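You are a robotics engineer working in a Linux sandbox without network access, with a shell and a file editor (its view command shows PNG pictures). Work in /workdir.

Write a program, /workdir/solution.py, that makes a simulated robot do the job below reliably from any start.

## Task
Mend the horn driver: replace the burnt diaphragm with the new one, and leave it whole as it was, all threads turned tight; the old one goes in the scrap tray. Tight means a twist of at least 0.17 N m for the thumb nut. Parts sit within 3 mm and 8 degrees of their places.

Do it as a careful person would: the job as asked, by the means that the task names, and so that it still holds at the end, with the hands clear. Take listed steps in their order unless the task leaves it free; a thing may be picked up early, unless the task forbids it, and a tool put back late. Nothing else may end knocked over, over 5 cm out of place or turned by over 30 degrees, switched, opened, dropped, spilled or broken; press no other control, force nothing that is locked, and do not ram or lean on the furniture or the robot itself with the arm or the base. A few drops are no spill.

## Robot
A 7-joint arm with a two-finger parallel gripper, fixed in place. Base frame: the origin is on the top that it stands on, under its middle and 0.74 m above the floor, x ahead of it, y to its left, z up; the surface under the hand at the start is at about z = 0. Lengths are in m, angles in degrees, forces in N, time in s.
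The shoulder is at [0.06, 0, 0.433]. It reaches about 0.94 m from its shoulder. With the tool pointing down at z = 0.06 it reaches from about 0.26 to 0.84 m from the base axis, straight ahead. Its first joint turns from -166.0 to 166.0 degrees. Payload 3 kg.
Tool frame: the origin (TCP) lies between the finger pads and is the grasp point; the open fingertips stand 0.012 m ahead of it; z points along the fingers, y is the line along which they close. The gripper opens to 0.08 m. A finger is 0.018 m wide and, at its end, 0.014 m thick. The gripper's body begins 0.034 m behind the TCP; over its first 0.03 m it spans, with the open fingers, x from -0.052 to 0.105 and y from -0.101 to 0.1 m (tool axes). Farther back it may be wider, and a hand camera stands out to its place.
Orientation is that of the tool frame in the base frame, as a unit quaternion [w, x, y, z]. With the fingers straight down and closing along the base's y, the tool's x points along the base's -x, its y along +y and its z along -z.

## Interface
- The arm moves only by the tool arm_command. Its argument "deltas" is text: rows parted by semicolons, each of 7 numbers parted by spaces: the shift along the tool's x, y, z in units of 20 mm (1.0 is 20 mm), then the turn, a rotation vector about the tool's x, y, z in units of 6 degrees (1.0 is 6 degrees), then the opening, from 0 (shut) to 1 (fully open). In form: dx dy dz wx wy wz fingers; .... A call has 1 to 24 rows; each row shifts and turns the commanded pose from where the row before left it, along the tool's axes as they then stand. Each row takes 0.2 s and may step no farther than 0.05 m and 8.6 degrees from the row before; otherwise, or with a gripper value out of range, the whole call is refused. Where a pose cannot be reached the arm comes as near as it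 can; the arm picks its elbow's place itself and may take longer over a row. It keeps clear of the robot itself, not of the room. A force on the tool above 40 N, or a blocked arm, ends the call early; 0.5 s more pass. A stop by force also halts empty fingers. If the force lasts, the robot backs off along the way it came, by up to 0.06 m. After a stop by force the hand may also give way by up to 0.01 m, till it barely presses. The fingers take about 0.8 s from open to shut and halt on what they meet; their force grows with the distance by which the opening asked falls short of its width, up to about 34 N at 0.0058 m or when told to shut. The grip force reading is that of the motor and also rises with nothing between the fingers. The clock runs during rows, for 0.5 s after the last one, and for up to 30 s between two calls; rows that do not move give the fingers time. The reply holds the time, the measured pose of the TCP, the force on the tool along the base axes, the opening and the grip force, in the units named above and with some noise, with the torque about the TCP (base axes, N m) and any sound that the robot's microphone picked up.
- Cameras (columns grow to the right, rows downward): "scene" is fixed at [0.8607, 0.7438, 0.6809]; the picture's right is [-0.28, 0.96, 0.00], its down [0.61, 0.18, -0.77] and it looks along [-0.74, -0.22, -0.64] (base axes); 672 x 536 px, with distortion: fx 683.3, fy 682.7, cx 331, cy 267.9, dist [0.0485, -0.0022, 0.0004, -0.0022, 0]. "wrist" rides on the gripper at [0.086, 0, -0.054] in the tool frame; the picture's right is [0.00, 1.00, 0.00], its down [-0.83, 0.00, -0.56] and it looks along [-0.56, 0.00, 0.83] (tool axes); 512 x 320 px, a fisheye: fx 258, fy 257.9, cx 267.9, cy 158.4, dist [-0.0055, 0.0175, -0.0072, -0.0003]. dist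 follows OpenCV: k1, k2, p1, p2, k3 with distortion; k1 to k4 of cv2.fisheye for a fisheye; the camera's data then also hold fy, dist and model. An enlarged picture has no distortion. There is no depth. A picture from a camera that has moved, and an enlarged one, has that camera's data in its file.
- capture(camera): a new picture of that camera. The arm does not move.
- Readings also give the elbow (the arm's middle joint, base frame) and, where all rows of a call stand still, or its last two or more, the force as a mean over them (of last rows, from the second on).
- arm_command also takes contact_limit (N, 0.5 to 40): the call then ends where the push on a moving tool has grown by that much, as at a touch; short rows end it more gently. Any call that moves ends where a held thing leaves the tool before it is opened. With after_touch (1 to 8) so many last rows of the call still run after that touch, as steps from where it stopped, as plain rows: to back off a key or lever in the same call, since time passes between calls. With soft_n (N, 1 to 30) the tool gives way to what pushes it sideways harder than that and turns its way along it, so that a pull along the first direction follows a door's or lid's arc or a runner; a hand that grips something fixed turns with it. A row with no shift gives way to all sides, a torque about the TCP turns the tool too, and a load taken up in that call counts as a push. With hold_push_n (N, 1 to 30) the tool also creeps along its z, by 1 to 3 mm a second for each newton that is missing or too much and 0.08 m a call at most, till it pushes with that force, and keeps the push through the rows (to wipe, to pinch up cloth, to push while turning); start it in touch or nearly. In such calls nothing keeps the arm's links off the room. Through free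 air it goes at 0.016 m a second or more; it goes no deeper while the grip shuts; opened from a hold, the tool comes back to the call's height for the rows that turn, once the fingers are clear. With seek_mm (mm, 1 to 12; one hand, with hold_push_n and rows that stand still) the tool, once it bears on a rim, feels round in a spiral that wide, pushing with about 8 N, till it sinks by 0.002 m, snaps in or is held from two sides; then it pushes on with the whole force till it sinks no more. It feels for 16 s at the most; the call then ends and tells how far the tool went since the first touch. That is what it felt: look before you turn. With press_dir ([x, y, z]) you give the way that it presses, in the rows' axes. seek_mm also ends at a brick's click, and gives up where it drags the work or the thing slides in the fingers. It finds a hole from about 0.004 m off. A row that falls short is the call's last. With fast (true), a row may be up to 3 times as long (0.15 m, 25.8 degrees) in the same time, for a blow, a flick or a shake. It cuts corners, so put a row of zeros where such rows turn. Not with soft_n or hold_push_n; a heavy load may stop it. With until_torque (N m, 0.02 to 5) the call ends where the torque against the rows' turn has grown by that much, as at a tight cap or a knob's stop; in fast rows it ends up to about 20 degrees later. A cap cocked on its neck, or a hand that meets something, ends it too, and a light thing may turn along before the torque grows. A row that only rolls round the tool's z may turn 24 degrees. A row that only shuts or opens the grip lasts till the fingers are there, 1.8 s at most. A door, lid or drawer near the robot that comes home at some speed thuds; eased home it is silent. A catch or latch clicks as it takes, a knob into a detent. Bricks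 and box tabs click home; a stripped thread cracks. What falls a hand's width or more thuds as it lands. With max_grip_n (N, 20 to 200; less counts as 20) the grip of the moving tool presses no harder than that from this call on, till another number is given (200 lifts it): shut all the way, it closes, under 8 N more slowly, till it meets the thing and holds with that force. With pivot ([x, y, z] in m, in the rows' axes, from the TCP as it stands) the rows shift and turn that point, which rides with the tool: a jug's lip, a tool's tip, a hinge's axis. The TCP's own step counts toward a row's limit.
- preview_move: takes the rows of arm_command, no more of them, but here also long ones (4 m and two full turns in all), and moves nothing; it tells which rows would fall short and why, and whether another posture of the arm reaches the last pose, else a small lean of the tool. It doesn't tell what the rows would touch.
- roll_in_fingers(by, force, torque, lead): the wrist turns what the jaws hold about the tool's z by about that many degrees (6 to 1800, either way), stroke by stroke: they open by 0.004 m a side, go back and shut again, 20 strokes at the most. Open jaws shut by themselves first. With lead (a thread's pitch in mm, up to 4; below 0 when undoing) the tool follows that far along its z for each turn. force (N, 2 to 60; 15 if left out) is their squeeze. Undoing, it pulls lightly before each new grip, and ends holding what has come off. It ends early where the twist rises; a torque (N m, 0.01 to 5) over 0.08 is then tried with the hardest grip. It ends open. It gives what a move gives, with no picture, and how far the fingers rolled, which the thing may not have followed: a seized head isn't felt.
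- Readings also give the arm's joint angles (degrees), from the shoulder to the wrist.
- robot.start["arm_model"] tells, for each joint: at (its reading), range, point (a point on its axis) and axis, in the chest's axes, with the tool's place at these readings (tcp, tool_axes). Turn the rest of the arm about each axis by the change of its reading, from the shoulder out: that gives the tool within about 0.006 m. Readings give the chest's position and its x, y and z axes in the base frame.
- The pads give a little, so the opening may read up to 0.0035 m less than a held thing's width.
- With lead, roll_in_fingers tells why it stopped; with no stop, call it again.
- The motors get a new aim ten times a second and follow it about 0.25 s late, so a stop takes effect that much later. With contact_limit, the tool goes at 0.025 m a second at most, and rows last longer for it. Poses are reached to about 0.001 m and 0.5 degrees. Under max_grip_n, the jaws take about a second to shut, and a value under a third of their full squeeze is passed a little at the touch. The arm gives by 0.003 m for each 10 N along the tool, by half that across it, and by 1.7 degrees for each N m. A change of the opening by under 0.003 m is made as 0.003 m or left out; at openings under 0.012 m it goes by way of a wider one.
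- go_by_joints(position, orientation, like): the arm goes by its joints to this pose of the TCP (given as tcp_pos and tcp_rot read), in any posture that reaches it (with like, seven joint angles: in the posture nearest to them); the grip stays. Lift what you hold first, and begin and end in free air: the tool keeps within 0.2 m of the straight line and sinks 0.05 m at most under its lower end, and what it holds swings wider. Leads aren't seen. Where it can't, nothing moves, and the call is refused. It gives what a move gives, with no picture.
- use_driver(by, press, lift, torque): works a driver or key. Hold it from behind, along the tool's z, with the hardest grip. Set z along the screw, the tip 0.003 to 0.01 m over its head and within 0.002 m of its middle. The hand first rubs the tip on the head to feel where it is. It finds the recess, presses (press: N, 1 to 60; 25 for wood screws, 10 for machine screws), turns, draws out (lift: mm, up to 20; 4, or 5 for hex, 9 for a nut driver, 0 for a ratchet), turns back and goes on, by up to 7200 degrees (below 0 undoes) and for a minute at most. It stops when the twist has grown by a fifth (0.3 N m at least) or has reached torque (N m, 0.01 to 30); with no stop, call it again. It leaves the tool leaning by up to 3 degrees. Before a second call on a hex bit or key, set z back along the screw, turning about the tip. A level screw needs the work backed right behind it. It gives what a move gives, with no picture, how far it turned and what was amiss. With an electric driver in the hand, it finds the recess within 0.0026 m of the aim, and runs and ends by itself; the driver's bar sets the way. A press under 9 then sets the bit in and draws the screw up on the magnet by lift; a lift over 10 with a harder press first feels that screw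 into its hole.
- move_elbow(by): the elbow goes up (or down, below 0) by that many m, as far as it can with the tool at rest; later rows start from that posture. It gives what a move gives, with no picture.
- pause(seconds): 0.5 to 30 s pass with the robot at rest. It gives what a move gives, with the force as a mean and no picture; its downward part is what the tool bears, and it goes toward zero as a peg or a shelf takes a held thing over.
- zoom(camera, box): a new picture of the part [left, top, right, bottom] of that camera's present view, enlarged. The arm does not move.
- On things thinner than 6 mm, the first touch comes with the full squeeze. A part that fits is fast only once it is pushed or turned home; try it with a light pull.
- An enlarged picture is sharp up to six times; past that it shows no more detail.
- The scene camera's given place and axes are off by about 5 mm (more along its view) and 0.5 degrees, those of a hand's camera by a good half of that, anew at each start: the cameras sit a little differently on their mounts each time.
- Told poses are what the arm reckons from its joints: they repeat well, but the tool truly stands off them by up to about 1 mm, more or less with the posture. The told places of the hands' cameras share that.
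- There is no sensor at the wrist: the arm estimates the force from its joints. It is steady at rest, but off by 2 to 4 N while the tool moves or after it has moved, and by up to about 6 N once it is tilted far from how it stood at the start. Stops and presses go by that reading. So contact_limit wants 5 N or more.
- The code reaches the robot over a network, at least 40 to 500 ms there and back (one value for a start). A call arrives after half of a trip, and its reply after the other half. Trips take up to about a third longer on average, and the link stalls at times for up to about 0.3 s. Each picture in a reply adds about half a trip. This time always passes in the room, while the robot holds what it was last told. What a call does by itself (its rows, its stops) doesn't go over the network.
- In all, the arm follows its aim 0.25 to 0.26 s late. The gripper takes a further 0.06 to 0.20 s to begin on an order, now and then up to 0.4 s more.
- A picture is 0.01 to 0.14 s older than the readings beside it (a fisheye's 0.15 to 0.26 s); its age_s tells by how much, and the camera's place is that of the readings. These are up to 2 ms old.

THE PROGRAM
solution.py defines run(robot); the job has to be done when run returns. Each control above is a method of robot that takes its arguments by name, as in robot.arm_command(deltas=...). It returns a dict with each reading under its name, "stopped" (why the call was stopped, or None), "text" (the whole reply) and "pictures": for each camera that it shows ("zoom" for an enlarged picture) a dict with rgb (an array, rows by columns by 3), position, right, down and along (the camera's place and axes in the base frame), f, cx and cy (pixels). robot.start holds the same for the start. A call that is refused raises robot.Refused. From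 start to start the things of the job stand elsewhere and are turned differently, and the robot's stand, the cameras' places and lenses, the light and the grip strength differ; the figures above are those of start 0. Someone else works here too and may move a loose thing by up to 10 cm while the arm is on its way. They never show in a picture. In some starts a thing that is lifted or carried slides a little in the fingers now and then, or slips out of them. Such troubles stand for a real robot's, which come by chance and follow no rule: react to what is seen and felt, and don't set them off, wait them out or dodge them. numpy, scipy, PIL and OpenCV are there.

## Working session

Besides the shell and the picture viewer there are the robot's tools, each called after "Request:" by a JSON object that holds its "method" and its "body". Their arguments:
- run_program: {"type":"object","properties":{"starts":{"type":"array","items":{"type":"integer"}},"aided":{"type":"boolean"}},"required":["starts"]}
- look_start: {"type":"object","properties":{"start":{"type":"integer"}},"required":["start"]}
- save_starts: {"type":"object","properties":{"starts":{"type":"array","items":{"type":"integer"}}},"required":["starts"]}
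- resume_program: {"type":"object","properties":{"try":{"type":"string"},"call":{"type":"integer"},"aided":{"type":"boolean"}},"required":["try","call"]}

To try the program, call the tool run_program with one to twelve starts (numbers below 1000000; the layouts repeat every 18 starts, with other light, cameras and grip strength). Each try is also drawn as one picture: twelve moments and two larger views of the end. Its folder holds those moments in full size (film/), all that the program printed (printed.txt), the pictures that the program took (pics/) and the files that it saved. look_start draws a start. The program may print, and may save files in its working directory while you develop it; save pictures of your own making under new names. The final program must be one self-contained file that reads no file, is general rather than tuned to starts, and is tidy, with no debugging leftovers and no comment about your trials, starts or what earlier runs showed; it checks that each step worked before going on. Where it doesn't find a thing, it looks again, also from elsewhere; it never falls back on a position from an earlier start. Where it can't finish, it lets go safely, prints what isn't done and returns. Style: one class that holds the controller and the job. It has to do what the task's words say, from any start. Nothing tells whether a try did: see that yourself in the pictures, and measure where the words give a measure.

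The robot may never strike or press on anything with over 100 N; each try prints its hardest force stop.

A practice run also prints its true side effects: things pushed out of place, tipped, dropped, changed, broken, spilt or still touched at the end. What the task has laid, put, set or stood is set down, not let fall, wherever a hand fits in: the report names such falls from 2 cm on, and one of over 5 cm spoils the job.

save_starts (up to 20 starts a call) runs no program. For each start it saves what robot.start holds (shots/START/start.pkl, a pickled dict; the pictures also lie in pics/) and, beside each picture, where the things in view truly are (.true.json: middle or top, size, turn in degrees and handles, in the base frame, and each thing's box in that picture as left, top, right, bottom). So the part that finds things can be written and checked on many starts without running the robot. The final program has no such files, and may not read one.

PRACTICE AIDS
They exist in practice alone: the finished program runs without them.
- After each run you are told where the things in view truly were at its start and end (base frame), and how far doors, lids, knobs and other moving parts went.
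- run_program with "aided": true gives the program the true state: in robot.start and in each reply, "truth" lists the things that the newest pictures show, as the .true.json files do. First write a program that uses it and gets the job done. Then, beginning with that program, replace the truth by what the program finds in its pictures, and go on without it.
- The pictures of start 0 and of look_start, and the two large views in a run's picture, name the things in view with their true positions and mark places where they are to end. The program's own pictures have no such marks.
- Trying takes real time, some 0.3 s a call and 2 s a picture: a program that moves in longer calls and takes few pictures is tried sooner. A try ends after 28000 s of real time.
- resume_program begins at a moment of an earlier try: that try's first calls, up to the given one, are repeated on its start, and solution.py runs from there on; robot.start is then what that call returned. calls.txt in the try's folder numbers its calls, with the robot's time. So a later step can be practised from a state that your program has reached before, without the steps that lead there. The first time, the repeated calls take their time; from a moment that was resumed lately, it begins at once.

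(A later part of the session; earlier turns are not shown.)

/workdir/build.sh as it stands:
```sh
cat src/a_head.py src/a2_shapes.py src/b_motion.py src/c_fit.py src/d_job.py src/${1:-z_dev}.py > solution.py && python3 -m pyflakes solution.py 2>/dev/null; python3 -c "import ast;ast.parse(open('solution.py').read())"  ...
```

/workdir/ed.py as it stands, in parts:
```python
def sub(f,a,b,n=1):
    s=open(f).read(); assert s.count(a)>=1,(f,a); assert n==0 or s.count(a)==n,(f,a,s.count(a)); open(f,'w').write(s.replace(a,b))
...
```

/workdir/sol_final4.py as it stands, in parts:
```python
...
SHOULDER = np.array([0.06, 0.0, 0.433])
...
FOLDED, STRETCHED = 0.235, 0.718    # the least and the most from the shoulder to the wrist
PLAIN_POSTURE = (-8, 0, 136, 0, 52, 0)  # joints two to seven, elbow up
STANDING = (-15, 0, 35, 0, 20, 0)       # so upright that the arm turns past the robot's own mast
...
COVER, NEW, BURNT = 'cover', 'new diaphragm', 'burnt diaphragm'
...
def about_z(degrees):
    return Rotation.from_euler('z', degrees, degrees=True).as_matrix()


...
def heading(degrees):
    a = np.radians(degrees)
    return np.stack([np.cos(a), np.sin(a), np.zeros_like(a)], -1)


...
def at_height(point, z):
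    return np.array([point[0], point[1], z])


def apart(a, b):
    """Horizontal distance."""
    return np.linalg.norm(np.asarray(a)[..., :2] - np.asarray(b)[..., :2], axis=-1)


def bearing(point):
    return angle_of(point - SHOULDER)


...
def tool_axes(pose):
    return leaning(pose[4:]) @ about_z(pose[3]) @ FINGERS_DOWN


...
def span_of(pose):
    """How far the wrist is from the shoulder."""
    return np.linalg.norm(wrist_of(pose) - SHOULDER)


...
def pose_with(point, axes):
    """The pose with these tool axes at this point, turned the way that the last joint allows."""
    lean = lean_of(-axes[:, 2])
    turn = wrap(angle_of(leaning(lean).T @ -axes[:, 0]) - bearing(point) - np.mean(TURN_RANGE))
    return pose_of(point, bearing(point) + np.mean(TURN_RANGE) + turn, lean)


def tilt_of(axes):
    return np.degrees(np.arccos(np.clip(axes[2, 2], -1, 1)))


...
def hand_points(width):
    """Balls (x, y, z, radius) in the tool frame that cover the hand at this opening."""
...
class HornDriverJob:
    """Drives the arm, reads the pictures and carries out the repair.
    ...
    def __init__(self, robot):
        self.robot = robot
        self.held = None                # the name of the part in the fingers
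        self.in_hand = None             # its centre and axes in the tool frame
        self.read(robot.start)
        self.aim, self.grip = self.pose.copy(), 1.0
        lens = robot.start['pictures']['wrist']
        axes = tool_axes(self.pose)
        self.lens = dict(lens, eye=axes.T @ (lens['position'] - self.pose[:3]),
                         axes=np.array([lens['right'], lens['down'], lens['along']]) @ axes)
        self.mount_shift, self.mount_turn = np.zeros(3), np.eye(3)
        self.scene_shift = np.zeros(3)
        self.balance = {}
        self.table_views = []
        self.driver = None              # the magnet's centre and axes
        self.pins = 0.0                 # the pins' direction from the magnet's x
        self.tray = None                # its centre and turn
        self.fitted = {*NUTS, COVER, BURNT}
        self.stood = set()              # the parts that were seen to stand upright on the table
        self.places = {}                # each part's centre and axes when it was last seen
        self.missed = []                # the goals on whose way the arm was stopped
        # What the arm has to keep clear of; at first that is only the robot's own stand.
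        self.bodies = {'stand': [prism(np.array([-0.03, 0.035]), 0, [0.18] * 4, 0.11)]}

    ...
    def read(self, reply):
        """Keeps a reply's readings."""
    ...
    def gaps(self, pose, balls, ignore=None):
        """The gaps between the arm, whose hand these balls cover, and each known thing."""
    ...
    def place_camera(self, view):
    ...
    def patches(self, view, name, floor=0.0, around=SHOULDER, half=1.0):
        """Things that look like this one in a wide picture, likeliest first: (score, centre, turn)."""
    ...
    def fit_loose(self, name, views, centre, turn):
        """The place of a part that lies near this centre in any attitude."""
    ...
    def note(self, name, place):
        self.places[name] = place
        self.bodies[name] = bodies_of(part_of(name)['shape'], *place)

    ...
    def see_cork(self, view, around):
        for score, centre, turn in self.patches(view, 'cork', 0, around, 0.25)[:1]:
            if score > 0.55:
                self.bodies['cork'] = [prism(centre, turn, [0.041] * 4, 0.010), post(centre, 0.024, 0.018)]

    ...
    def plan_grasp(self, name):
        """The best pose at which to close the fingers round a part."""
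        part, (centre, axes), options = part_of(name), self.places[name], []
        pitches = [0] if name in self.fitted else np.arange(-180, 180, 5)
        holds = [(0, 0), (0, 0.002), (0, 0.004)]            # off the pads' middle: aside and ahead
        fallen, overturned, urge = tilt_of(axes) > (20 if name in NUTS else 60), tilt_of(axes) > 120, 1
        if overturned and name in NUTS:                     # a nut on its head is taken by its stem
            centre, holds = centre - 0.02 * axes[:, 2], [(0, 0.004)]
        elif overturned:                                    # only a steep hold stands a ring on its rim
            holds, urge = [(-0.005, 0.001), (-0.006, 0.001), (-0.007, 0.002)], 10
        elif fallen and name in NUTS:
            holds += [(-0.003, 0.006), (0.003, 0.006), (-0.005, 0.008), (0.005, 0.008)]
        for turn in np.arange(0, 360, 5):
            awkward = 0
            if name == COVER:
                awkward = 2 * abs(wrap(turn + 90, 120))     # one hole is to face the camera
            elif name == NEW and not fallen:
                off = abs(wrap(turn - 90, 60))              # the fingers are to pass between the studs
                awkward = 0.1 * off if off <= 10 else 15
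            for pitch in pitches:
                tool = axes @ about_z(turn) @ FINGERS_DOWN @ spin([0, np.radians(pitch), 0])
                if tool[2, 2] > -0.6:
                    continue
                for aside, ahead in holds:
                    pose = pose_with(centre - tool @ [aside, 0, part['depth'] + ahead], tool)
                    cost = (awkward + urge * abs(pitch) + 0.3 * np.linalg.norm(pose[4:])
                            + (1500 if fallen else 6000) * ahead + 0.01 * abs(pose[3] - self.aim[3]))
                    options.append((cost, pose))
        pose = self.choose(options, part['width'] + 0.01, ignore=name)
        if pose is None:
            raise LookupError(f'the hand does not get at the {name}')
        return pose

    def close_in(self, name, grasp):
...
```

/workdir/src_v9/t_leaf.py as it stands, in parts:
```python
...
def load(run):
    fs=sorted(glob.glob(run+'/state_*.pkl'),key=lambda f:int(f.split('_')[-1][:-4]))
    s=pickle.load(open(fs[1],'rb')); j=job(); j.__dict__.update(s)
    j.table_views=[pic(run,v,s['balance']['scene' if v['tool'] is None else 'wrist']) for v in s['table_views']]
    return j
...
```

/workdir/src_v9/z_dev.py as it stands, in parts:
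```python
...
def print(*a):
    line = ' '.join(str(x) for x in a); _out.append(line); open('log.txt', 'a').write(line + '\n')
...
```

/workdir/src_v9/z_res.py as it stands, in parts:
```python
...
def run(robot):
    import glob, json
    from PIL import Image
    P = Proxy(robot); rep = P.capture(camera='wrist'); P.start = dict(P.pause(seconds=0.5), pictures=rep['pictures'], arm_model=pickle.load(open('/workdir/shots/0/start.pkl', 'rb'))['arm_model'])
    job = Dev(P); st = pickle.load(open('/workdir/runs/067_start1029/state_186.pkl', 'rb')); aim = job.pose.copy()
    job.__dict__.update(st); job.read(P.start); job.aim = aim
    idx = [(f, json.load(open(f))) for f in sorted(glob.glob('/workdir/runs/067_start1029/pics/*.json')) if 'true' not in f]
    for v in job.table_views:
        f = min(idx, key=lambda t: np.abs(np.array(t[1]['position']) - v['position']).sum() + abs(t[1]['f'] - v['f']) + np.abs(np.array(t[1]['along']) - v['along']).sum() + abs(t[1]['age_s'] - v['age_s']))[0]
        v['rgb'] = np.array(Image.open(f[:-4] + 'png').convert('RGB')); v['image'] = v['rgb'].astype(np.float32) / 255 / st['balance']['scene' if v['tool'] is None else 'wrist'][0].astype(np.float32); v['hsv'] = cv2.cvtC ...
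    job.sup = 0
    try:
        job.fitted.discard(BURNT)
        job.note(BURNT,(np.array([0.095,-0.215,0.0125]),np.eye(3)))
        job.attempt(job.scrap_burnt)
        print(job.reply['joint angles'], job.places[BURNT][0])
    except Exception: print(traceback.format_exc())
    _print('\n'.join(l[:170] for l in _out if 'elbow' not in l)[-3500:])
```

```bash
cd /workdir && cp sol_final4.py solution.py; sed 's/([-0-9. ]*)//g' runs/073_start1051/log.txt | cut -c1-190 | head -110; ls runs/073_start1051
```

```text
[0 0s] == step survey
[15 20s] leaflet (array([559., 509.]), -16) [([0.555, 0.511, 0.133], -106.0)]
[31 45s] driver [279.6 499.4   0. ] yaw 30.2 tilt 0.0 sup 0.72 pins 0.0 true [280. 500.  33.] yaw -90.0 tilt 0
   mount [ 2.61 -0.41 -3.38] [ 0.09 -0.38 -0.11]
[31 45s] leaflet (array([561., 509.]), -16) [([0.555, 0.511, 0.133], -106.0)]
[31 45s] tray False None
[31 45s] tray True (array([303., 200.,   4.]), 87)
[31 45s] == step put_aside first nut
[35 65s] driver [279.9 499.3   0. ] yaw 30.1 tilt 0.0 sup 0.74 pins 0.0 true [280. 500.  33.] yaw -90.0 tilt 0
[59 140s] take first nut precheck 0.74 open 0.024 grip 44.1 F [-1.8, 0.4, -1.6]
[62 144s] held first nut [-0.4  0.3 -0. ] lean [-0.5 -0.5] yaw 127.0 sup 0.90 open 0.0238
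[67 153s] lower first nut [123.6 533.   25.5] turn-az 130 lean [-0.1 -0.7] above 0.5 miss [-0.1 -0.2  0. ]
[70 156s] shows first nut [123.2 532.7  25.5] yaw -19.7 tilt 0.0 sup 0.94 true [124. 534.  16.] yaw 93.0 tilt 0
[70 156s] == step put_aside second nut
[75 166s] driver [280.1 499.5   0. ] yaw 30.2 tilt 0.0 sup 0.74 pins 0.0 true [280. 500.  33.] yaw -90.0 tilt 0
[88 204s] take second nut precheck 0.74 open 0.0238 grip 43.9 F [-2.7, 0.4, -1.7]
[99 240s] take second nut precheck 0.74 open 0.0238 grip 43.9 F [-5.7, -0.6, -0.7]
[102 244s] held second nut [0.7 0.4 1.7] lean [ 0.1 -3. ] yaw 129.6 sup 0.92 open 0.0238
[107 254s] lower second nut [128.9 444.5  27.2] turn-az 150 lean [ 2.4 -1.8] above 0.0 miss [ 0.9  0.2 -0. ]
[110 257s] shows second nut [130.4 445.1  25.5] yaw 0.7 tilt 0.0 sup 0.90 true [131. 446.  16.] yaw 113.0 tilt 0
[110 257s] == step put_aside third nut
[115 267s] driver [280.3 498.9   0. ] yaw 30.7 tilt 0.0 sup 0.70 pins 0.0 true [280. 500.  33.] yaw -89.0 tilt 0
[121 278s] take third nut precheck 0.70 open 0.0236 grip 43.7 F [-1.6, 7.2, -4.0]
[140 344s] take third nut precheck 0.70 open 0.0238 grip 44.3 F [-5.0, 2.5, -0.3]
[143 348s] held third nut [0.1 0.5 2.4] lean [ 0.4 -1.3] yaw 134.7 sup 0.88 open 0.0238
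[150 360s] lower third nut [113.9 619.6  27.9] turn-az 140 lean [ 1.2 -0.6] above 0.5 miss [0.5 0.3 0. ]
[153 364s] shows third nut [114.2 619.1  25.5] yaw -0.2 tilt 0.0 sup 0.85 true [115. 620.  16.] yaw 105.0 tilt 0
[153 364s] == step put_aside cover
[156 367s] driver [280.  498.2   0. ] yaw 29.8 tilt 0.0 sup 0.82 pins 0.0 true [281. 499.  33.] yaw -90.0 tilt 0
[157 367s] grasp cover [280.  498.2  71.8] turn-az 114 lean [ 0. -0.] gap 7.5
[166 381s] take cover precheck 0.67 open 0.0596 grip 43.9 F [-0.1, 0.7, 0.9]
[169 385s] held cover [-0.1  0.5  5.4] lean [-0.1 -1. ] yaw -149.7 sup 0.63 open 0.0596
[177 403s] lower cover [  0.8 518.2  18.4] turn-az 80 lean [-0.2 -1. ] above 1.0 miss [ 0.4 -0.1 -0.3]
[180 406s] shows cover [  1.3 517.8  13. ] yaw 26.5 tilt 0.0 sup 0.65 true [  3. 519.  11.] yaw -94.0 tilt 0
[180 406s] == step scrap_burnt
[183 412s] tray True (array([295., 200.,   4.]), 85)
[186 416s] driver [280.  498.1   0. ] yaw 29.9 tilt 0.0 sup 0.88 pins 0.0 true [281. 499.  33.] yaw -90.0 tilt 0
[187 416s] grasp burnt diaphragm [280.  498.1  65.7] turn-az 104 lean [ 0. -0.] gap 1.4
[194 427s] take burnt diaphragm precheck 0.96 open 0.051 grip 44.1 F [-2.0, -0.4, 0.6]
[197 431s] held burnt diaphragm [0.3 0.4 7.2] lean [0.2 0.3] yaw -163.1 sup 0.83 open 0.051
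[203 443s] lower burnt diaphragm [295.1 200.   19.7] turn-az 100 lean [0.3 0.1] above 0.8 miss [-0.  -0.4  0.2]
[206 446s] shows burnt diaphragm [294.6 199.3  12.5] yaw -22.5 tilt 0.0 sup 0.76 true [296. 200.  11.] yaw -119.0 tilt 0
[209 449s] tray True (array([296., 201.,   4.]), 86)
[212 452s] shows burnt diaphragm [294.6 199.1  12.5] yaw -22.6 tilt 0.0 sup 0.80 true [296. 200.  11.] yaw -119.0 tilt 0
[212 452s] == step put_on new diaphragm
[220 464s] loose new diaphragm [238.8 751.8   8.9] yaw -69.0 tilt 0.2 sup 0.97 true [240. 752.   7.] yaw -69.0 tilt 0
[221 464s] tabs True 
[222 464s] grasp new diaphragm [238.7 751.1  16.9] turn-az 4 lean [ 5.1 -0.7] gap 19.7
Setback: the new diaphragm is no longer where it was.
[236 486s] loose new diaphragm [270.6 831.9   8.6] yaw -64.8 tilt 0.2 sup 0.99 true [271. 832.   7.] yaw -65.0 tilt 0
[237 486s] tabs True 
Setback: the hand does not get at the new diaphragm.
[246 501s] loose new diaphragm [270.7 831.9   8.6] yaw -64.8 tilt 0.1 sup 0.98 true [271. 832.   7.] yaw -65.0 tilt 0
[247 501s] tabs True 
Setback: the hand does not get at the new diaphragm.
[256 516s] loose new diaphragm [270.8 831.5   8.9] yaw -64.9 tilt 0.1 sup 0.98 true [271. 832.   7.] yaw -65.0 tilt 0
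[257 516s] tabs True 
Setback: the hand does not get at the new diaphragm.
[266 532s] loose new diaphragm [270.6 832.1   8.4] yaw -64.8 tilt 0.3 sup 0.98 true [271. 832.   7.] yaw -65.0 tilt 0
[267 532s] tabs True 
Setback: the hand does not get at the new diaphragm.
[276 549s] loose new diaphragm [270.6 831.9   8.8] yaw -64.8 tilt 0.1 sup 0.98 true [271. 832.   7.] yaw -65.0 tilt 0
[277 549s] tabs True 
Setback: the hand does not get at the new diaphragm.
[286 566s] loose new diaphragm [270.6 832.    8.6] yaw -64.8 tilt 0.2 sup 0.98 true [271. 832.   7.] yaw -65.0 tilt 0
[287 566s] tabs True 
Setback: the hand does not get at the new diaphragm.
[296 585s] loose new diaphragm [270.6 831.8   8.7] yaw -64.8 tilt 0.1 sup 0.99 true [271. 832.   7.] yaw -65.0 tilt 0
[297 585s] tabs True 
Setback: the hand does not get at the new diaphragm.
[306 602s] loose new diaphragm [270.7 831.9   8.7] yaw -64.8 tilt 0.1 sup 0.99 true [271. 832.   7.] yaw -65.0 tilt 0
[307 602s] tabs True 
Setback: the hand does not get at the new diaphragm.
[316 618s] loose new diaphragm [270.7 832.    8.7] yaw -64.8 tilt 0.1 sup 0.98 true [271. 832.   7.] yaw -65.0 tilt 0
[317 618s] tabs True 
Setback: the hand does not get at the new diaphragm.
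[326 635s] loose new diaphragm [270.7 831.9   8.6] yaw -64.8 tilt 0.1 sup 0.99 true [271. 832.   7.] yaw -65.0 tilt 0
[327 635s] tabs True 
Setback: the hand does not get at the new diaphragm.
[336 652s] loose new diaphragm [270.8 831.9   8.7] yaw -64.8 tilt 0.1 sup 0.97 true [271. 832.   7.] yaw -65.0 tilt 0
[337 652s] tabs True 
Setback: the hand does not get at the new diaphragm.
Traceback (most recent call last):
  File "solution.py", line 1654, in attempt
    try: return super.attempt(step, *a)
                ~~~~~~~~~~~~~~~^^^^^^^^^^
  File "solution.py", line 1530, in attempt
    raise RuntimeError('a step failed again and again')
RuntimeError: a step failed again and again

Stopped: a step failed again and again. Not done: fit the new diaphragm, fit the cover, screw on the first nut, screw on the second nut, screw on the third nut, check the first nut, check th
calls.txt
film
film.png
fits.pkl
joints.txt
log.txt
pics
printed.txt
solution.py
state_0.pkl
state_110.pkl
state_153.pkl
state_180.pkl
state_212.pkl
state_31.pkl
state_70.pkl
```

```bash
cd /workdir && cat src/t_geom6.py; cat ed.py; cat > v/ga.py <<'E'
import pickle, sys, numpy as np, time
sys.path.insert(0,'/workdir')
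src=''.join(open('/workdir/src/%s.py'%f).read() for f in ('a_head','a2_shapes','b_motion','c_fit','d_job'))
exec(src)
np.set_printoptions(suppress=True, precision=3, linewidth=200)
def load(path):
    job=HornDriverJob.__new__(HornDriverJob); job.missed=[]; job.__dict__.update(pickle.load(open(path,'rb')))
    job.unwind=lambda l: False; job.arm_reaches=lambda p: True
    return job
if __name__=='__main__':
    job=load('/workdir/runs/073_start1051/state_180.pkl')
    job.fitted.discard(BURNT); job.note(BURNT,(np.array([0.314,0.343,0.0085]),about_z(-81)))
    print(list(job.bodies))
    t=time.time()
    try:
        p=job.plan_grasp(BURNT); print(p, job.gaps(p,hand_points(0.062),BURNT), time.time()-t)
    except LookupError as e: print(e)
E
python3 v/ga.py
```

```text
exec(open('src/t_fits.py').read().split("if __name__")[0])
from multiprocessing import Pool
F=[]
for run in sorted(glob.glob('runs/028_start*')):
    F+=[f for f in fits(run,lambda t,k,e:t in('held nut','shows nut','loose nut')) if f['sup']>0.7 and tilt_of(f['place'][1])<3]
F=[f for f in F if f['tag']!='held nut']+[f for f in F if f['tag']=='held nut' and abs(f['extra'][0][0][2]-0.0255)<0.001]
print(len(F),[sum(f['tag']==t for f in F) for t in('held nut','shows nut','loose nut')])
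j=job()
def shape(p):
    rs,hb,rh,ht,rt,zt=np.array(p)/1000
    return [(0,0,-0.0255,hb,rs,'brass'),(0,0,hb,ht,rh,'brass'),(0,0,zt,zt,rt,None)]
def score(p):
    S=shape(p); tot=0; n=0
    for f in F:
        pl=(at_height(f['place'][0],0.0255),np.eye(3))
        pl,_=j.fit(S,pl,f['views'],[0.002,0.002,0,0,0,0],(0.0015,0.001,0.0007))
        for v in f['views']:
            c,A=pl; P,M,pc,b=outlines(S,A.T@(v['eye']-c)); d,w=find_edges(v,v['image'],c+P@A.T,M@A.T,0.0006)
            tot+=np.mean(np.sqrt(w)*np.exp(-(d/0.00025)**2)); n+=1
    return tot/n
if __name__=='__main__':
    p=np.array([6.5,-5.5,12.5,4.5,11.5,5.5]); print(score([6,-5.5,12.5,4.5,11.5,5.5]),score(p))
    with Pool(6) as pool:
        for step in (0.4,0.25,0.25,0.15,0.1):
            for dirs in [np.eye(6)[i] for i in range(6)]+[np.array([0,1,0,1,0,1]),np.array([0,0,0,1,0,1])]:
                C=[p+dirs*step*k for k in (-2,-1,0,1,2)]; s=pool.map(score,C); p=C[int(np.argmax(s))]
            print(step,p,max(s),flush=True)
def sub(f,a,b,n=1):
    s=open(f).read(); assert s.count(a)>=1,(f,a); assert n==0 or s.count(a)==n,(f,a,s.count(a)); open(f,'w').write(s.replace(a,b))
def cut(f,a,b,new):
    s=open(f).read(); i=s.index(a); j=s.index(b,i) if b else len(s); open(f,'w').write(s[:i]+new+s[j:])
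A='src/a_head.py';B='src/b_motion.py';C='src/c_fit.py';D='src/d_job.py';Z='src/z_dev.py'
['stand', 'leaflet', 'magnet', 'burnt diaphragm', 'cork', 'new diaphragm', 'tray', 'first nut', 'second nut', 'third nut', 'cover']
[  0.314   0.343   0.017 149.      0.     -0.   ] [0.036 0.243 0.043 0.022 0.022 0.209 0.286 0.021 0.196 0.133 0.266 0.22 ] 1.145566701889038
```

```bash
cd /workdir && python3 - <<'E'
from PIL import Image, ImageDraw
fs=['248_wrist','251_wrist','252_zoom','255_zoom','256_wrist','264_wrist']
W=Image.new('RGB',(512*3,400*2))
for i,f in enumerate(fs):
    im=Image.open(f'runs/072_start1051/pics/{f}.png').convert('RGB'); im.thumbnail((512,400)); ImageDraw.Draw(im).text((4,4),f,fill=(255,255,0)); W.paste(im,(512*(i%3),400*(i//3)))
W.save('v/a1051.png')
E
cat runs/072_start1051/pics/252_zoom.json; ls runs/072_start1051/
```

```text
{"position": [0.3946, 0.289, 0.1702], "right": [-0.3974, -0.9177, -0.0047], "down": [-0.7599, 0.3261, 0.5623], "along": [-0.5144, 0.227, -0.8269], "f": 1134.1, "cx": 349.8, "cy": 312.3, "age_s": 0.218}calls.txt
film
film.png
pics
printed.txt
solution.py
```

View /workdir/v/a1051.png

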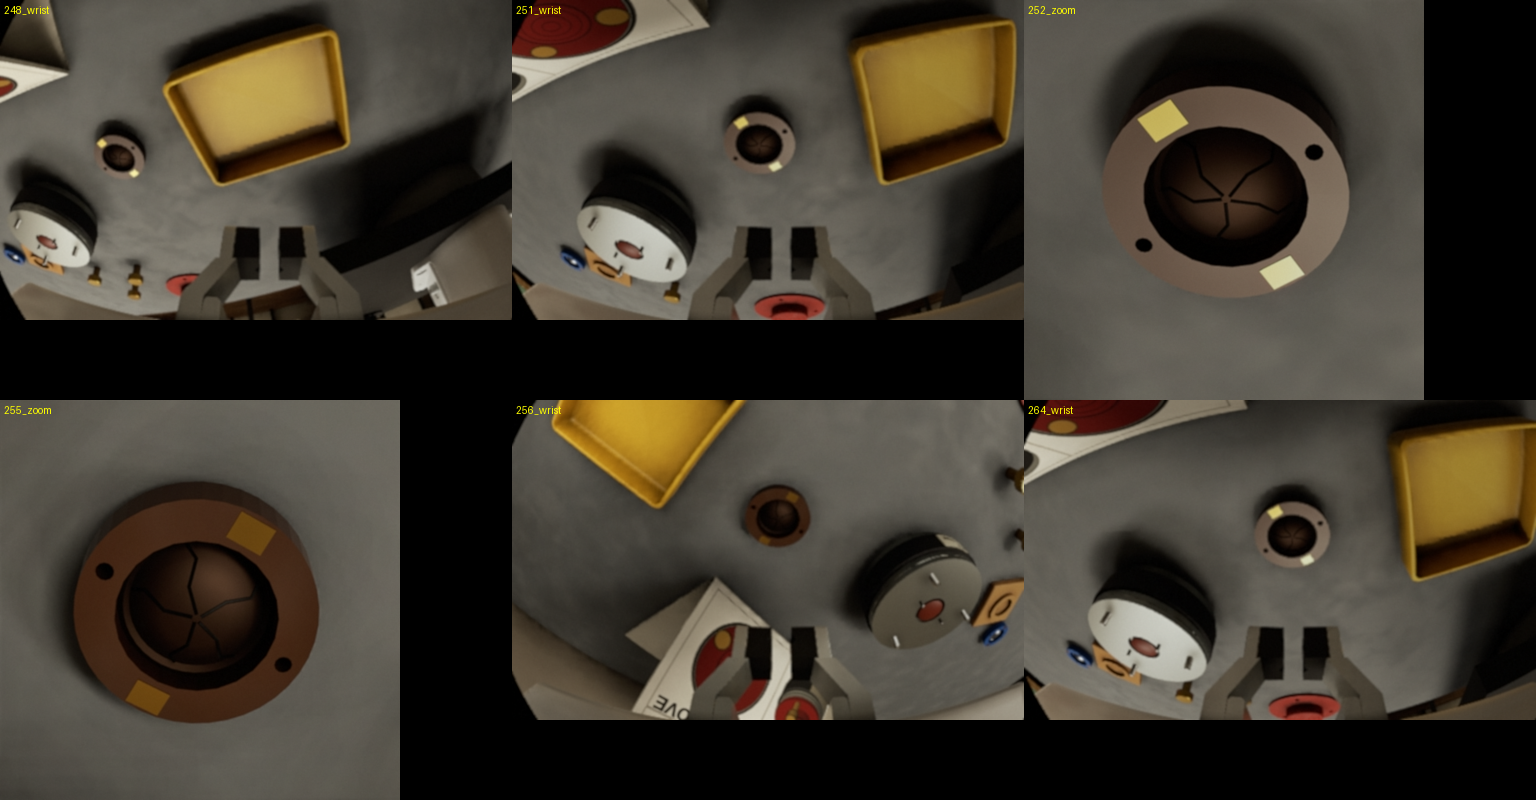

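```bash
cd /workdir && cat > v/gb.py <<'E'
exec(open('/workdir/v/ga.py').read().split("if __name__")[0])
import json, glob
from PIL import Image
def view_of(job, f):
    d=json.load(open(f[:-3]+'json')); d['rgb']=np.array(Image.open(f).convert('RGB'))
    img=d['rgb'].astype(np.float32)/255/job.balance['wrist'][0].astype(np.float32)
    v=dict(d,image=img,level=job.balance['wrist'][1],hsv=cv2.cvtColor(img,cv2.COLOR_RGB2HSV),tool=None)
    v['eye']=np.array(d['position']); v['axes']=np.array([d['right'],d['down'],d['along']]); return v
if __name__=='__main__':
    job=load('/workdir/runs/073_start1051/state_180.pkl')
    for f in sorted(glob.glob('/workdir/runs/072_start1051/pics/*wrist.png'))[9:24]:
        print(f[-13:], [(round(s,2),c[:2]) for s,c,t in job.patches(view_of(job,f),'cork',0,np.array([0.314,0.343,0]),0.25)])
E
python3 v/gb.py
```

```text
224_wrist.png [(np.float64(0.4), array([0.301, 0.199]))]
248_wrist.png [(np.float64(0.48), array([0.3  , 0.199]))]
251_wrist.png []
256_wrist.png [(np.float64(0.52), array([0.314, 0.344]))]
259_wrist.png [(np.float64(0.52), array([0.315, 0.343]))]
264_wrist.png []
270_wrist.png [(np.float64(0.47), array([0.3  , 0.199]))]
273_wrist.png []
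278_wrist.png [(np.float64(0.5), array([0.314, 0.344]))]
282_wrist.png [(np.float64(0.54), array([0.316, 0.342]))]
287_wrist.png []
292_wrist.png [(np.float64(0.46), array([0.3  , 0.199]))]
295_wrist.png []
301_wrist.png [(np.float64(0.53), array([0.315, 0.344]))]
304_wrist.png []
```

```bash
cd /workdir && cat > v/gc.py <<'E'
exec(open('/workdir/v/gb.py').read().split("if __name__=='__main__':\n    job")[0])
job=load('/workdir/runs/073_start1051/state_180.pkl')
print(job.balance)
for b in ('005_wrist','009_wrist'):
    image=np.array(Image.open('/workdir/runs/072_start1051/pics/%s.png'%b).convert('RGB')).astype(np.float32)/255
    top=image.max(2); grey=image[(top-image.min(2)<0.27*top)&(top>0.18)&(top<0.75)]
    job.balance['wrist']=np.median(grey/grey.mean(1,keepdims=True),0),np.median(grey); print(b,job.balance['wrist'])
    for f in sorted(glob.glob('/workdir/runs/072_start1051/pics/*wrist.png'))[10:19]:
        print('  ',f[-13:], [(round(float(s),3),c[:2]) for s,c,t in job.patches(view_of(job,f),'cork',0,np.array([0.314,0.343,0.01]),0.25)])
E
python3 v/gc.py; head -14 runs/072_start1051/calls.txt
```

```text
{'scene': (array([1.103, 1.007, 0.89 ], dtype=float32), np.float32(0.38039216)), 'wrist': (array([1.058, 1.021, 0.922], dtype=float32), np.float32(0.37254903))}
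005_wrist (array([1.058, 1.021, 0.922], dtype=float32), np.float32(0.37254903))
   248_wrist.png [(0.482, array([0.3  , 0.199]))]
   251_wrist.png []
   256_wrist.png [(0.522, array([0.314, 0.344]))]
   259_wrist.png [(0.518, array([0.315, 0.343]))]
   264_wrist.png []
   270_wrist.png [(0.472, array([0.3  , 0.199]))]
   273_wrist.png []
   278_wrist.png [(0.503, array([0.314, 0.344]))]
   282_wrist.png [(0.542, array([0.316, 0.342]))]
009_wrist (array([1.059, 1.021, 0.92 ], dtype=float32), np.float32(0.3372549))
   248_wrist.png [(0.504, array([0.3  , 0.199]))]
   251_wrist.png []
   256_wrist.png [(0.522, array([0.314, 0.344]))]
   259_wrist.png [(0.518, array([0.315, 0.343]))]
   264_wrist.png []
   270_wrist.png [(0.478, array([0.3  , 0.199]))]
   273_wrist.png []
   278_wrist.png [(0.503, array([0.314, 0.344]))]
   282_wrist.png [(0.542, array([0.316, 0.342]))]
1 1.6 s arm_command
2 1.8 s preview_move
3 5.7 s arm_command
4 5.8 s capture
5 6.2 s capture
6 6.4 s preview_move
7 9.9 s arm_command
8 10.0 s capture
9 10.3 s preview_move
10 15.8 s arm_command
11 16.6 s arm_command
12 16.8 s capture
13 17.0 s preview_move
14 20.1 s arm_command
```

```bash
cd /workdir && cat > v/gd.py <<'E'
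exec(open('/workdir/v/gb.py').read().split("if __name__=='__main__':\n    job")[0])
job=load('/workdir/runs/073_start1051/state_180.pkl')
R='/workdir/runs/072_start1051/pics/'
st=pickle.load(open('/workdir/shots/0/start.pkl','rb'))
def ax(f):
    d=json.load(open(R+f+'.json')); return np.array([d['right'],d['down'],d['along']])
LENS=np.array([[0,1,0],[-0.83,0,-0.56],[-0.56,0,0.83]])
def V(f,w):
    v=view_of(job,R+f+'.png'); u,_,vt=np.linalg.svd(ax(w).T@LENS); v['tool']=u@vt; job.place_camera(v); return v
job.fitted.discard(BURNT)
w=V('251_wrist','251_wrist'); near=np.array([0.314,0.343,0.01])
print(job.patches(w,BURNT,0,near,0.2))
views=[V('252_zoom','251_wrist'),V('255_zoom','256_wrist')]
place,sup=job.fit_loose(BURNT,views,near,0); print(place[0],tilt_of(place[1]),sup)
for f in ('256_wrist','259_wrist'):
    v=V(f,f)
    print(f,[round(float(job.patches(v,'cork',0,near+[dx,dy,0],0.25)[0][0]),3) for dx in (0,0.0005,0.001) for dy in (0,0.0005,0.001)])
job.note(BURNT,place)
p=job.plan_grasp(BURNT); print(p,dict(zip(['floor','col']+[b for b in job.bodies if b!=BURNT],job.gaps(p,hand_points(0.062),BURNT))))
E
python3 v/gd.py
```

```text
[(np.float64(0.8979660241737355), array([0.314, 0.343, 0.01 ]), 150.6422462463379), (np.float64(0.11105013916753227), array([0.157, 0.419, 0.01 ]), 152.52556610107422), (np.float64(0.08789908370724514), array([0.249, 0.2  , 0.01 ]), 87.61405944824219)]
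[0.313 0.342 0.009] 0.10301566963920267 0.9Traceback (most recent call last):
  File "/workdir/v/gd.py", line 17, in <module>
    print(f,[round(float(job.patches(v,'cork',0,near+[dx,dy,0],0.25)[0][0]),3) for dx in (0,0.0005,0.001) for dy in (0,0.0005,0.001)])
                         ~~~~~~~~~~~~~~~~~~~~~~~~~~~~~~~~~~~~~~~~~~~^^^
IndexError: list index out of range
```

```bash
cd /workdir && python3 - <<'E'
s=open('v/gd.py').read()
s=s[:s.index("for f in ('256_wrist'")]+'''
rng=np.random.default_rng(0)
for f in ('251_wrist','256_wrist','259_wrist','264_wrist'):
    v=V(f,f); out=[]
    for k in range(40):
        P=job.patches(v,'cork',0,near+[*rng.uniform(-0.001,0.001,2),0],0.25)
        out.append(round(float(P[0][0]),2) if P else 0)
    print(f,sorted(out)[::-1][:14])
job.note(BURNT,place)
p=job.plan_grasp(BURNT); print(p,dict(zip(['floor','col']+[b for b in job.bodies if b!=BURNT],job.gaps(p,hand_points(0.062),BURNT))))
views=[V('260_zoom','259_wrist'),V('263_zoom','264_wrist')]
place,sup=job.fit_loose(BURNT,views,near,0); print(place[0],tilt_of(place[1]),sup)
'''
open('v/gd.py','w').write(s)
E
python3 v/gd.py; for r in 072 073; do for f in $(ls runs/${r}_start1051/pics/*.json | grep -v true | head -20); do echo $r $(basename $f) $(python3 -c "import json;print(json.load(open('$f'))['position'])"); done; done | sort -k2 | head -50
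```

```text
[(np.float64(0.8979660241737355), array([0.314, 0.343, 0.01 ]), 150.6422462463379), (np.float64(0.11105013916753227), array([0.157, 0.419, 0.01 ]), 152.52556610107422), (np.float64(0.08789908370724514), array([0.249, 0.2  , 0.01 ]), 87.61405944824219)]
[0.313 0.342 0.009] 0.10301566963920267 0.9
251_wrist [0, 0, 0, 0, 0, 0, 0, 0, 0, 0, 0, 0, 0, 0]
256_wrist [0.57, 0.57, 0.57, 0.57, 0.56, 0.55, 0.55, 0.55, 0.55, 0.54, 0.54, 0.54, 0.54, 0.54]
259_wrist [0.57, 0.57, 0.57, 0.56, 0.56, 0.56, 0.56, 0.56, 0.56, 0.56, 0.54, 0.54, 0.54, 0.54]
264_wrist [0, 0, 0, 0, 0, 0, 0, 0, 0, 0, 0, 0, 0, 0]
[  0.313   0.342   0.017 148.768   0.09    0.05 ] {'floor': np.float64(0.04266803077673806), 'col': np.float64(0.24182318936235608), 'stand': np.float64(0.044321878642397464), 'leaflet': np.float64(0.023402757892877213), 'magnet': np.float64(0.022092042891160936), 'cork': np.float64(0.20934481869693422), 'new diaphragm': np.float64(0.2866264925182379), 'tray': np.float64(0.020273389461449853), 'first nut': np.float64(0.19580386120617504), 'second nut': np.float64(0.13354029682808077), 'third nut': np.float64(0.26626447790425006), 'cover': np.float64(0.22039386238423286)}
[0.313 0.342 0.009] 0.2551872927667853 0.9454022988505747
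072 000_scene.json [0.0896, 1.0313, 0.8499]
073 000_scene.json [0.0896, 1.0313, 0.8499]
072 000_wrist.json [0.3416, 0.1234, 0.3451]
073 000_wrist.json [0.3416, 0.1234, 0.3451]
073 005_wrist.json [0.244, 0.4335, 0.385]
072 005_wrist.json [0.2441, 0.4335, 0.3855]
072 006_scene.json [0.0896, 1.0313, 0.8499]
073 006_scene.json [0.0896, 1.0313, 0.8499]
072 009_wrist.json [0.1999, 0.5316, 0.3852]
073 009_wrist.json [0.2014, 0.5305, 0.3848]
072 014_wrist.json [0.358, 0.4625, 0.3852]
073 014_wrist.json [0.359, 0.4598, 0.385]
072 017_wrist.json [0.3328, 0.5646, 0.3854]
073 017_wrist.json [0.335, 0.5617, 0.385]
072 020_zoom.json [0.3515, 0.5522, 0.2151]
073 020_zoom.json [0.353, 0.5496, 0.2151]
072 021_wrist.json [0.3515, 0.5522, 0.2152]
073 021_wrist.json [0.3529, 0.5496, 0.2152]
072 023_zoom.json [0.3262, 0.569, 0.1757]
073 023_zoom.json [0.3283, 0.5663, 0.1754]
072 026_zoom.json [0.37, 0.4902, 0.1956]
073 026_zoom.json [0.3718, 0.4871, 0.195]
072 027_wrist.json [0.37, 0.4902, 0.1956]
073 027_wrist.json [0.3718, 0.4871, 0.195]
072 029_zoom.json [0.2584, 0.4134, 0.1749]
073 029_zoom.json [0.2598, 0.4108, 0.1758]
072 032_zoom.json [0.2122, 0.4329, 0.2256]
073 032_zoom.json [0.2134, 0.43, 0.225]
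072 033_wrist.json [0.2123, 0.4329, 0.2256]
073 033_wrist.json [0.2135, 0.43, 0.2251]
072 035_zoom.json [0.1923, 0.5036, 0.1904]
073 035_zoom.json [0.1939, 0.5009, 0.1903]
072 036_wrist.json [0.1924, 0.5036, 0.1905]
073 036_wrist.json [0.1939, 0.5009, 0.1903]
072 041_zoom.json [0.1934, 0.5122, 0.1955]
073 041_zoom.json [0.1939, 0.5121, 0.1954]
072 078_zoom.json [0.3086, 0.6084, 0.1791]
073 079_zoom.json [0.3093, 0.6076, 0.1791]
072 088_zoom.json [0.2183, 0.6082, 0.1268]
073 089_zoom.json [0.1946, 0.5796, 0.1271]
```

```bash
cd /workdir && cat > v/ge.py <<'E'
exec(open('/workdir/v/gb.py').read().split("if __name__=='__main__':\n    job")[0])
from multiprocessing import Pool
import os
LENS=np.array([[0,1,0],[-0.83,0,-0.56],[-0.56,0,0.83]])
def one(run):
    sts=sorted(glob.glob(run+'/state_*.pkl'),key=lambda f:int(f.split('_')[-1][:-4]))
    if len(sts)<3: return []
    try: job=load(sts[1])
    except Exception: return []
    if 'cork' not in job.bodies or not hasattr(job,'mount_shift'): return [('nocork',run)]
    b=job.bodies['cork'][1]; c=np.array([(b[0,3]-b[6,3])/2,(b[3,3]-b[9,3])/2,0.008])
    out=[]
    for f in sorted(glob.glob(run+'/pics/*wrist.png'))[1:]:
        v=view_of(job,f); u,_,vt=np.linalg.svd(v['axes'].T@LENS); v['tool']=u@vt; job.place_camera(v)
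        P=job.patches(v,'cork',0,at_height(v['eye'],0),0.4-0.0)
        for s,p,t in P:
            if s>0.45: out.append((float(s),float(apart(p,c)),f,float(v['eye'][2]),p[:2].round(3).tolist()))
    return out
if __name__=='__main__':
    runs=[r for r in sorted(glob.glob('/workdir/runs/0[56]*')) if os.path.exists(r+'/state_0.pkl')][-110:]
    with Pool(6) as p: R=p.map(one,runs)
    pickle.dump(R,open('/workdir/v/cork.pkl','wb'))
    print(len(runs),[r[0] for r in R if r and r[0][0]=='nocork'])
    A=[x for r in R for x in r if x[0]!='nocork']
    T=np.array([x[0] for x in A if x[1]<0.03]); print('true',np.histogram(T,np.arange(0.45,1.01,0.05))[0])
    F=np.array([x[0] for x in A if x[1]>=0.03]); print('other',np.histogram(F,np.arange(0.45,1.01,0.05))[0])
    print('best per run',sorted(round(max([x[0] for x in r if x[1]<0.03] or [0]),2) for r in R if r and r[0][0]!='nocork')[:20])
    for x in sorted([x for x in A if x[1]>=0.03],reverse=True)[:25]: print(x)
E
time python3 v/ge.py
python3 - <<'E'
import glob,re,numpy as np
for f in sorted(glob.glob('/workdir/runs/0[3-7]*/log.txt')):
    s=open(f).read()
    T=[np.array([float(a),float(b)]) for a,b in re.findall(r'tray True \(array\(\[\s*(-?\d+)\.,\s*(-?\d+)\.',s)]
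    if T and max(np.linalg.norm(t-T[0]) for t in T)>25: print('tray',f[14:-8],[t.tolist() for t in T][:6])
    N=[np.array([float(a),float(b)]) for a,b in re.findall(r'loose new diaphragm .*true \[\s*(-?\d+)\.\s*(-?\d+)\.',s)]
    r=[np.hypot(n[0]-60,n[1]) for n in N]
    if r and max(r)>790: print('new',f[14:-8],np.round(r)[:5])
E
```

```text
23 [('nocork', '/workdir/runs/066_start1031'), ('nocork', '/workdir/runs/067_start1028'), ('nocork', '/workdir/runs/067_start1032')]
true [ 5  2  5  4  8 12 12 32 49 23 17]
other [8 3 3 1 0 0 0 0 0 0 0]
best per run [0.83, 0.84, 0.87, 0.88, 0.89, 0.9, 0.9, 0.9, 0.9, 0.9, 0.91, 0.91, 0.94, 0.96, 0.97, 0.98, 0.98, 0.98, 0.99, 0.99]
(0.6032736686397366, 0.597064579912971, '/workdir/runs/057_start235/pics/095_wrist.png', 0.17166643024278613, [-0.11, 0.358])
(0.5895380598451696, 0.4228387894607048, '/workdir/runs/057_start314/pics/038_wrist.png', 0.22724895416010307, [0.161, 0.804])
(0.5783089488034492, 0.2896253191352895, '/workdir/runs/067_start1021/pics/379_wrist.png', 0.16078648567243015, [0.55, 0.265])
(0.5597413310839645, 0.42496989286450576, '/workdir/runs/067_start1033/pics/345_wrist.png', 0.16323382312751822, [-0.143, 0.906])
(0.5244631630025592, 0.4766810838734358, '/workdir/runs/057_start349/pics/275_wrist.png', 0.19662103060094213, [0.301, 0.199])
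(0.514174326347688, 0.5160656917280895, '/workdir/runs/057_start167/pics/224_wrist.png', 0.20959994209145028, [0.303, 0.3])
(0.5134674083906332, 0.5137096839534793, '/workdir/runs/057_start235/pics/252_wrist.png', 0.2052598299467595, [0.303, 0.3])
(0.4996865542162499, 0.47562774851191136, '/workdir/runs/057_start349/pics/246_wrist.png', 0.19254169697026113, [0.3, 0.2])
(0.4939006022323326, 0.5287020436357022, '/workdir/runs/067_start1023/pics/210_wrist.png', 0.20640619592231846, [0.426, 0.069])
(0.4900432916505225, 0.4379600226213945, '/workdir/runs/067_start1022/pics/015_wrist.png', 0.3850063151380455, [0.208, 0.701])
(0.48735919870964095, 0.4230969503622545, '/workdir/runs/067_start1033/pics/437_wrist.png', 0.16231553419813552, [-0.14, 0.907])
(0.4857579810714395, 0.5133354061311489, '/workdir/runs/057_start109/pics/240_wrist.png', 0.20336797723165453, [0.302, 0.3])
(0.4815893410772742, 0.7161996218182185, '/workdir/runs/067_start1036/pics/218_wrist.png', 0.2025655819905643, [0.092, 0.322])
(0.4804979826395826, 0.5196831249685939, '/workdir/runs/057_start217/pics/211_wrist.png', 0.2052309544889078, [0.303, 0.3])
(0.4557644281450227, 0.5003638465821506, '/workdir/runs/067_start1035/pics/008_wrist.png', 0.3861250039829783, [0.79, 0.014])
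new 073_start1051 [773. 858. 858. 858. 858.]
real	0m23.448s
user	0m32.327s
sys	0m12.197s
```

```bash
cd /workdir && python3 - <<'E'
from ed import *
sub(C,"            if score > 0.55:\n                self.bodies['cork']","            if score > 0.65:\n                self.bodies['cork']")
sub(A,"PLAIN_POSTURE =","FARTHEST = 0.845                    # how far from the shoulder's axis the fingers get at the table\nPLAIN_POSTURE =")
sub(D,"""        for turn in np.arange(0, 360, 5):
            awkward = 0
""","""        beyond = np.clip(apart(centre, SHOULDER) - FARTHEST, 0, 0.012) * heading(bearing(centre))
        for turn in np.arange(0, 360, 5):
            awkward = 0
""")
sub(D,"""                for aside, ahead in holds:
                    pose = pose_with(centre - tool @ [aside, 0, part['depth'] + ahead], tool)
""","""                near_side = centre - tool @ (beyond @ tool * [1, 0, 1])
                for aside, ahead in holds:
                    pose = pose_with(near_side - tool @ [aside, 0, part['depth'] + ahead], tool)
""")
sub(D,"""        if pose is None:
            raise LookupError(f'the hand does not get at the {name}')
""","""        if pose is None:
            self.bodies.pop('cork', None)                   # if it is still in the way, it is seen anew
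            raise LookupError(f'the hand does not get at the {name}')
""")
sub(D,'''"""The best pose at which to close the fingers round a part."""''','''"""The best pose at which to close the fingers round a part, or round the near side of a far one."""''')
E
cat > v/gf.py <<'E'
exec(open('/workdir/v/ga.py').read().split("if __name__")[0])
job=load('/workdir/runs/073_start1051/state_212.pkl')
for r in (0.80,0.82,0.83,0.84,0.845,0.85,0.855,0.858,0.862,0.866,0.87):
    c=at_height(SHOULDER+r*heading(75.8),0.0087); job.note(NEW,(c,about_z(-64.8)))
    try:
        p=job.plan_grasp(NEW); T=tool_axes(p); print(r,p,'lean %.0f span %.3f'%(np.linalg.norm(p[4:]),span_of(p)),'in tool',(T.T@(c-p[:3])*1000).round(1),'h %.1f'%(1000*apart(c,p)))
    except LookupError as e: print(r,e)
E
python3 v/gf.py
```

```text
0.8 [  0.256   0.774   0.016 260.2    14.781  -2.553] lean 15 span 0.702 in tool [ 0. -0.  8.] h 2.1
0.82 [  0.261   0.792   0.016 260.2    24.635  -4.255] lean 25 span 0.702 in tool [ 0. -0.  8.] h 3.4
0.83 [  0.262   0.8     0.017 255.2    29.005  -7.663] lean 30 span 0.704 in tool [-0.  0. 10.] h 5.0
0.84 [  0.265   0.809   0.017 255.2    33.839  -8.941] lean 35 span 0.709 in tool [-0.  0. 10.] h 5.7
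0.845 [  0.266   0.814   0.017 255.2    33.839  -8.941] lean 35 span 0.713 in tool [-0.  0. 10.] h 5.7
0.85 [  0.266   0.814   0.017 255.2    33.839  -8.941] lean 35 span 0.713 in tool [ 4.1  0.  12.9] h 10.7
0.855 [  0.266   0.814   0.017 255.2    33.839  -8.941] lean 35 span 0.713 in tool [ 8.2 -0.  15.7] h 15.7
0.858 [  0.266   0.815   0.017 255.2    33.839  -8.941] lean 35 span 0.714 in tool [ 9.8 -0.  16.9] h 17.7
0.862 [  0.267   0.819   0.017 255.2    33.839  -8.941] lean 35 span 0.718 in tool [ 9.8 -0.  16.9] h 17.7
0.866 [  0.267   0.82    0.018 255.2    38.673 -10.218] lean 40 span 0.718 in tool [ 9.2 -0.  19.7] h 19.7
0.87 the hand does not get at the new diaphragm
```

```bash
cd /workdir && python3 - <<'E'
from ed import *
sub(D,"""        beyond = np.clip(apart(centre, SHOULDER) - FARTHEST, 0, 0.012) * heading(bearing(centre))
""","""        beyond = np.clip(apart(centre, SHOULDER) - FARTHEST, 0, part['width'] / 4) * heading(bearing(centre))
""")
E
python3 mkres.py 073_start1051 212 "job.note(NEW,(np.array([0.2706,0.8319,0.0086]),about_z(-64.8)));;job.attempt(job.put_on,NEW)" && sh build.sh z_res
```

```text
1679 solution.py
```

Request:
{"method": "resume_program", "body": {"try": "073_start1051", "call": 239, "aided": true}}

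```text
start 1051: the program ran to its end; ended at 638 s after 96 calls; force stops 0; side effects: none; picture: runs/074_start1051/film.png
truly, at the start (base frame, m): new diaphragm middle [0.24, 0.752, 0.007], turned -69.0 degrees; driver cover middle [0.281, 0.5, 0.063], turned -90.0 degrees; thumb nut middle [0.326, 0.5, 0.073], turned -90.0 degrees; thumb nut middle [0.257, 0.54, 0.073], turned -90.0 degrees; thumb nut middle [0.257, 0.46, 0.073], turned -90.0 degrees; scrap top [0.3, 0.2, 0.004], turned -94.0 degrees; scrap tray middle [0.3, 0.2, 0.014], turned -94.0 degrees
truly, at the end (base frame, m): new diaphragm middle [0.281, 0.5, 0.056], turned -90.0 degrees; driver cover middle [0.003, 0.519, 0.011], turned -94.0 degrees; thumb nut middle [0.115, 0.62, 0.016], turned 105.0 degrees; thumb nut middle [0.124, 0.534, 0.016], turned 93.0 degrees; thumb nut middle [0.131, 0.446, 0.016], turned 113.0 degrees; burnt diaphragm middle [0.296, 0.2, 0.011], turned -119.0 degrees; scrap top [0.3, 0.2, 0.004], turned -94.0 degrees; driver magnet middle [0.281, 0.499, 0.033], turned -90.0 degrees; cork rest middle [0.208, 0.669, 0.009], turned -49.0 degrees; driver leaflet middle [0.555, 0.511, 0.133], turned -106.0 degrees; scrap tray middle [0.3, 0.2, 0.014], turned -94.0 degrees
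[2 496s] == step put_on new diaphragm
[9 503s] loose new diaphragm [270.8 832.    8.5] yaw -64.8 tilt 0.1 sup 0.97 true [271. 832.   7.] yaw -65.0 tilt 0
[10 503s] tabs True 
[11 503s] grasp new diaphragm [266.  813.8  16.7] turn-az 179 lean [33.9 -9. ] gap 13.2
[22 529s] take new diaphragm precheck 0.83 open 0.048 grip 43.0 F [0.1, 0.9, 2.0]
[25 533s] held new diaphragm [11.3 -0.3 17.3] lean [ -0.  -34.8] yaw 46.0 sup 0.99 open 0.048
Setback: the new diaphragm sits askew in the fingers.
   ! 26 arm_command stopped in row 3: the held thing left the tool; the commanded pose is  F [0.5, 1.1, 0.8]
Setback: the new diaphragm slipped out of the fingers.
[35 546s] loose new diaphragm [275.  819.9   8.4] yaw -69.5 tilt 0.5 sup 0.90 true [276. 820.   7.] yaw -69.0 tilt 0
[36 546s] tabs True 
[37 546s] grasp new diaphragm [272.9 811.8  16.5] turn-az 180 lean [34.3 -9. ] gap 11.2
[44 567s] take new diaphragm precheck 0.93 open 0.0508 grip 43.9 F [-0.5, 1.6, 1.3]
[47 570s] held new diaphragm [ 3.3  0.4 10.8] lean [  1.1 -35.3] yaw 41.0 sup 0.96 open 0.0508
Setback: the new diaphragm sits askew in the fingers.
[56 585s] lower new diaphragm [ 66.1 695.3  17.1] turn-az 170 lean [27.2 -4.2] above 2.0 miss [-0.2  0.7 -0.2]
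[59 588s] tabs True 
[59 588s] shows new diaphragm [ 66.2 701.1   8.5] yaw -66.3 tilt 0.0 sup 0.99 true [ 67. 702.   7.] yaw -66.0 tilt 0
[62 591s] tabs True 
[62 591s] shows new diaphragm [ 66.  701.    8.5] yaw -66.2 tilt 0.0 sup 1.00 true [ 67. 702.   7.] yaw -66.0 tilt 0
[63 591s] grasp new diaphragm [ 66.  701.   16.5] turn-az 174 lean [ 0. -0.] gap 32.5
[73 607s] take new diaphragm precheck 0.93 open 0.0506 grip 44.0 F [-1.1, 1.0, 2.0]
[76 611s] held new diaphragm [0.1 0.2 7.1] lean [-0.1 -0.1] yaw 30.3 sup 0.98 open 0.0506
[80 616s] driver [280.2 498.4   0. ] yaw 29.8 tilt 0.0 sup 0.80 pins 60 true [281. 499.  33.] yaw -90.0 tilt 0
[83 620s] held new diaphragm [0.1 0.2 7. ] lean [-0.1 -0.1] yaw 30.2 sup 0.94 open 0.0506
[91 632s] lower new diaphragm [280.  498.5  64.7] turn-az 173 lean [0. 0.] above 0.4 miss [ 0.1  0.7 -0.1]
[96 637s] driver [280.3 498.9   0. ] yaw 29.8 tilt 0.0 sup 0.73 pins 60 true [281. 499.  33.] yaw -90.0 tilt 0
[96 637s] tabs True
```

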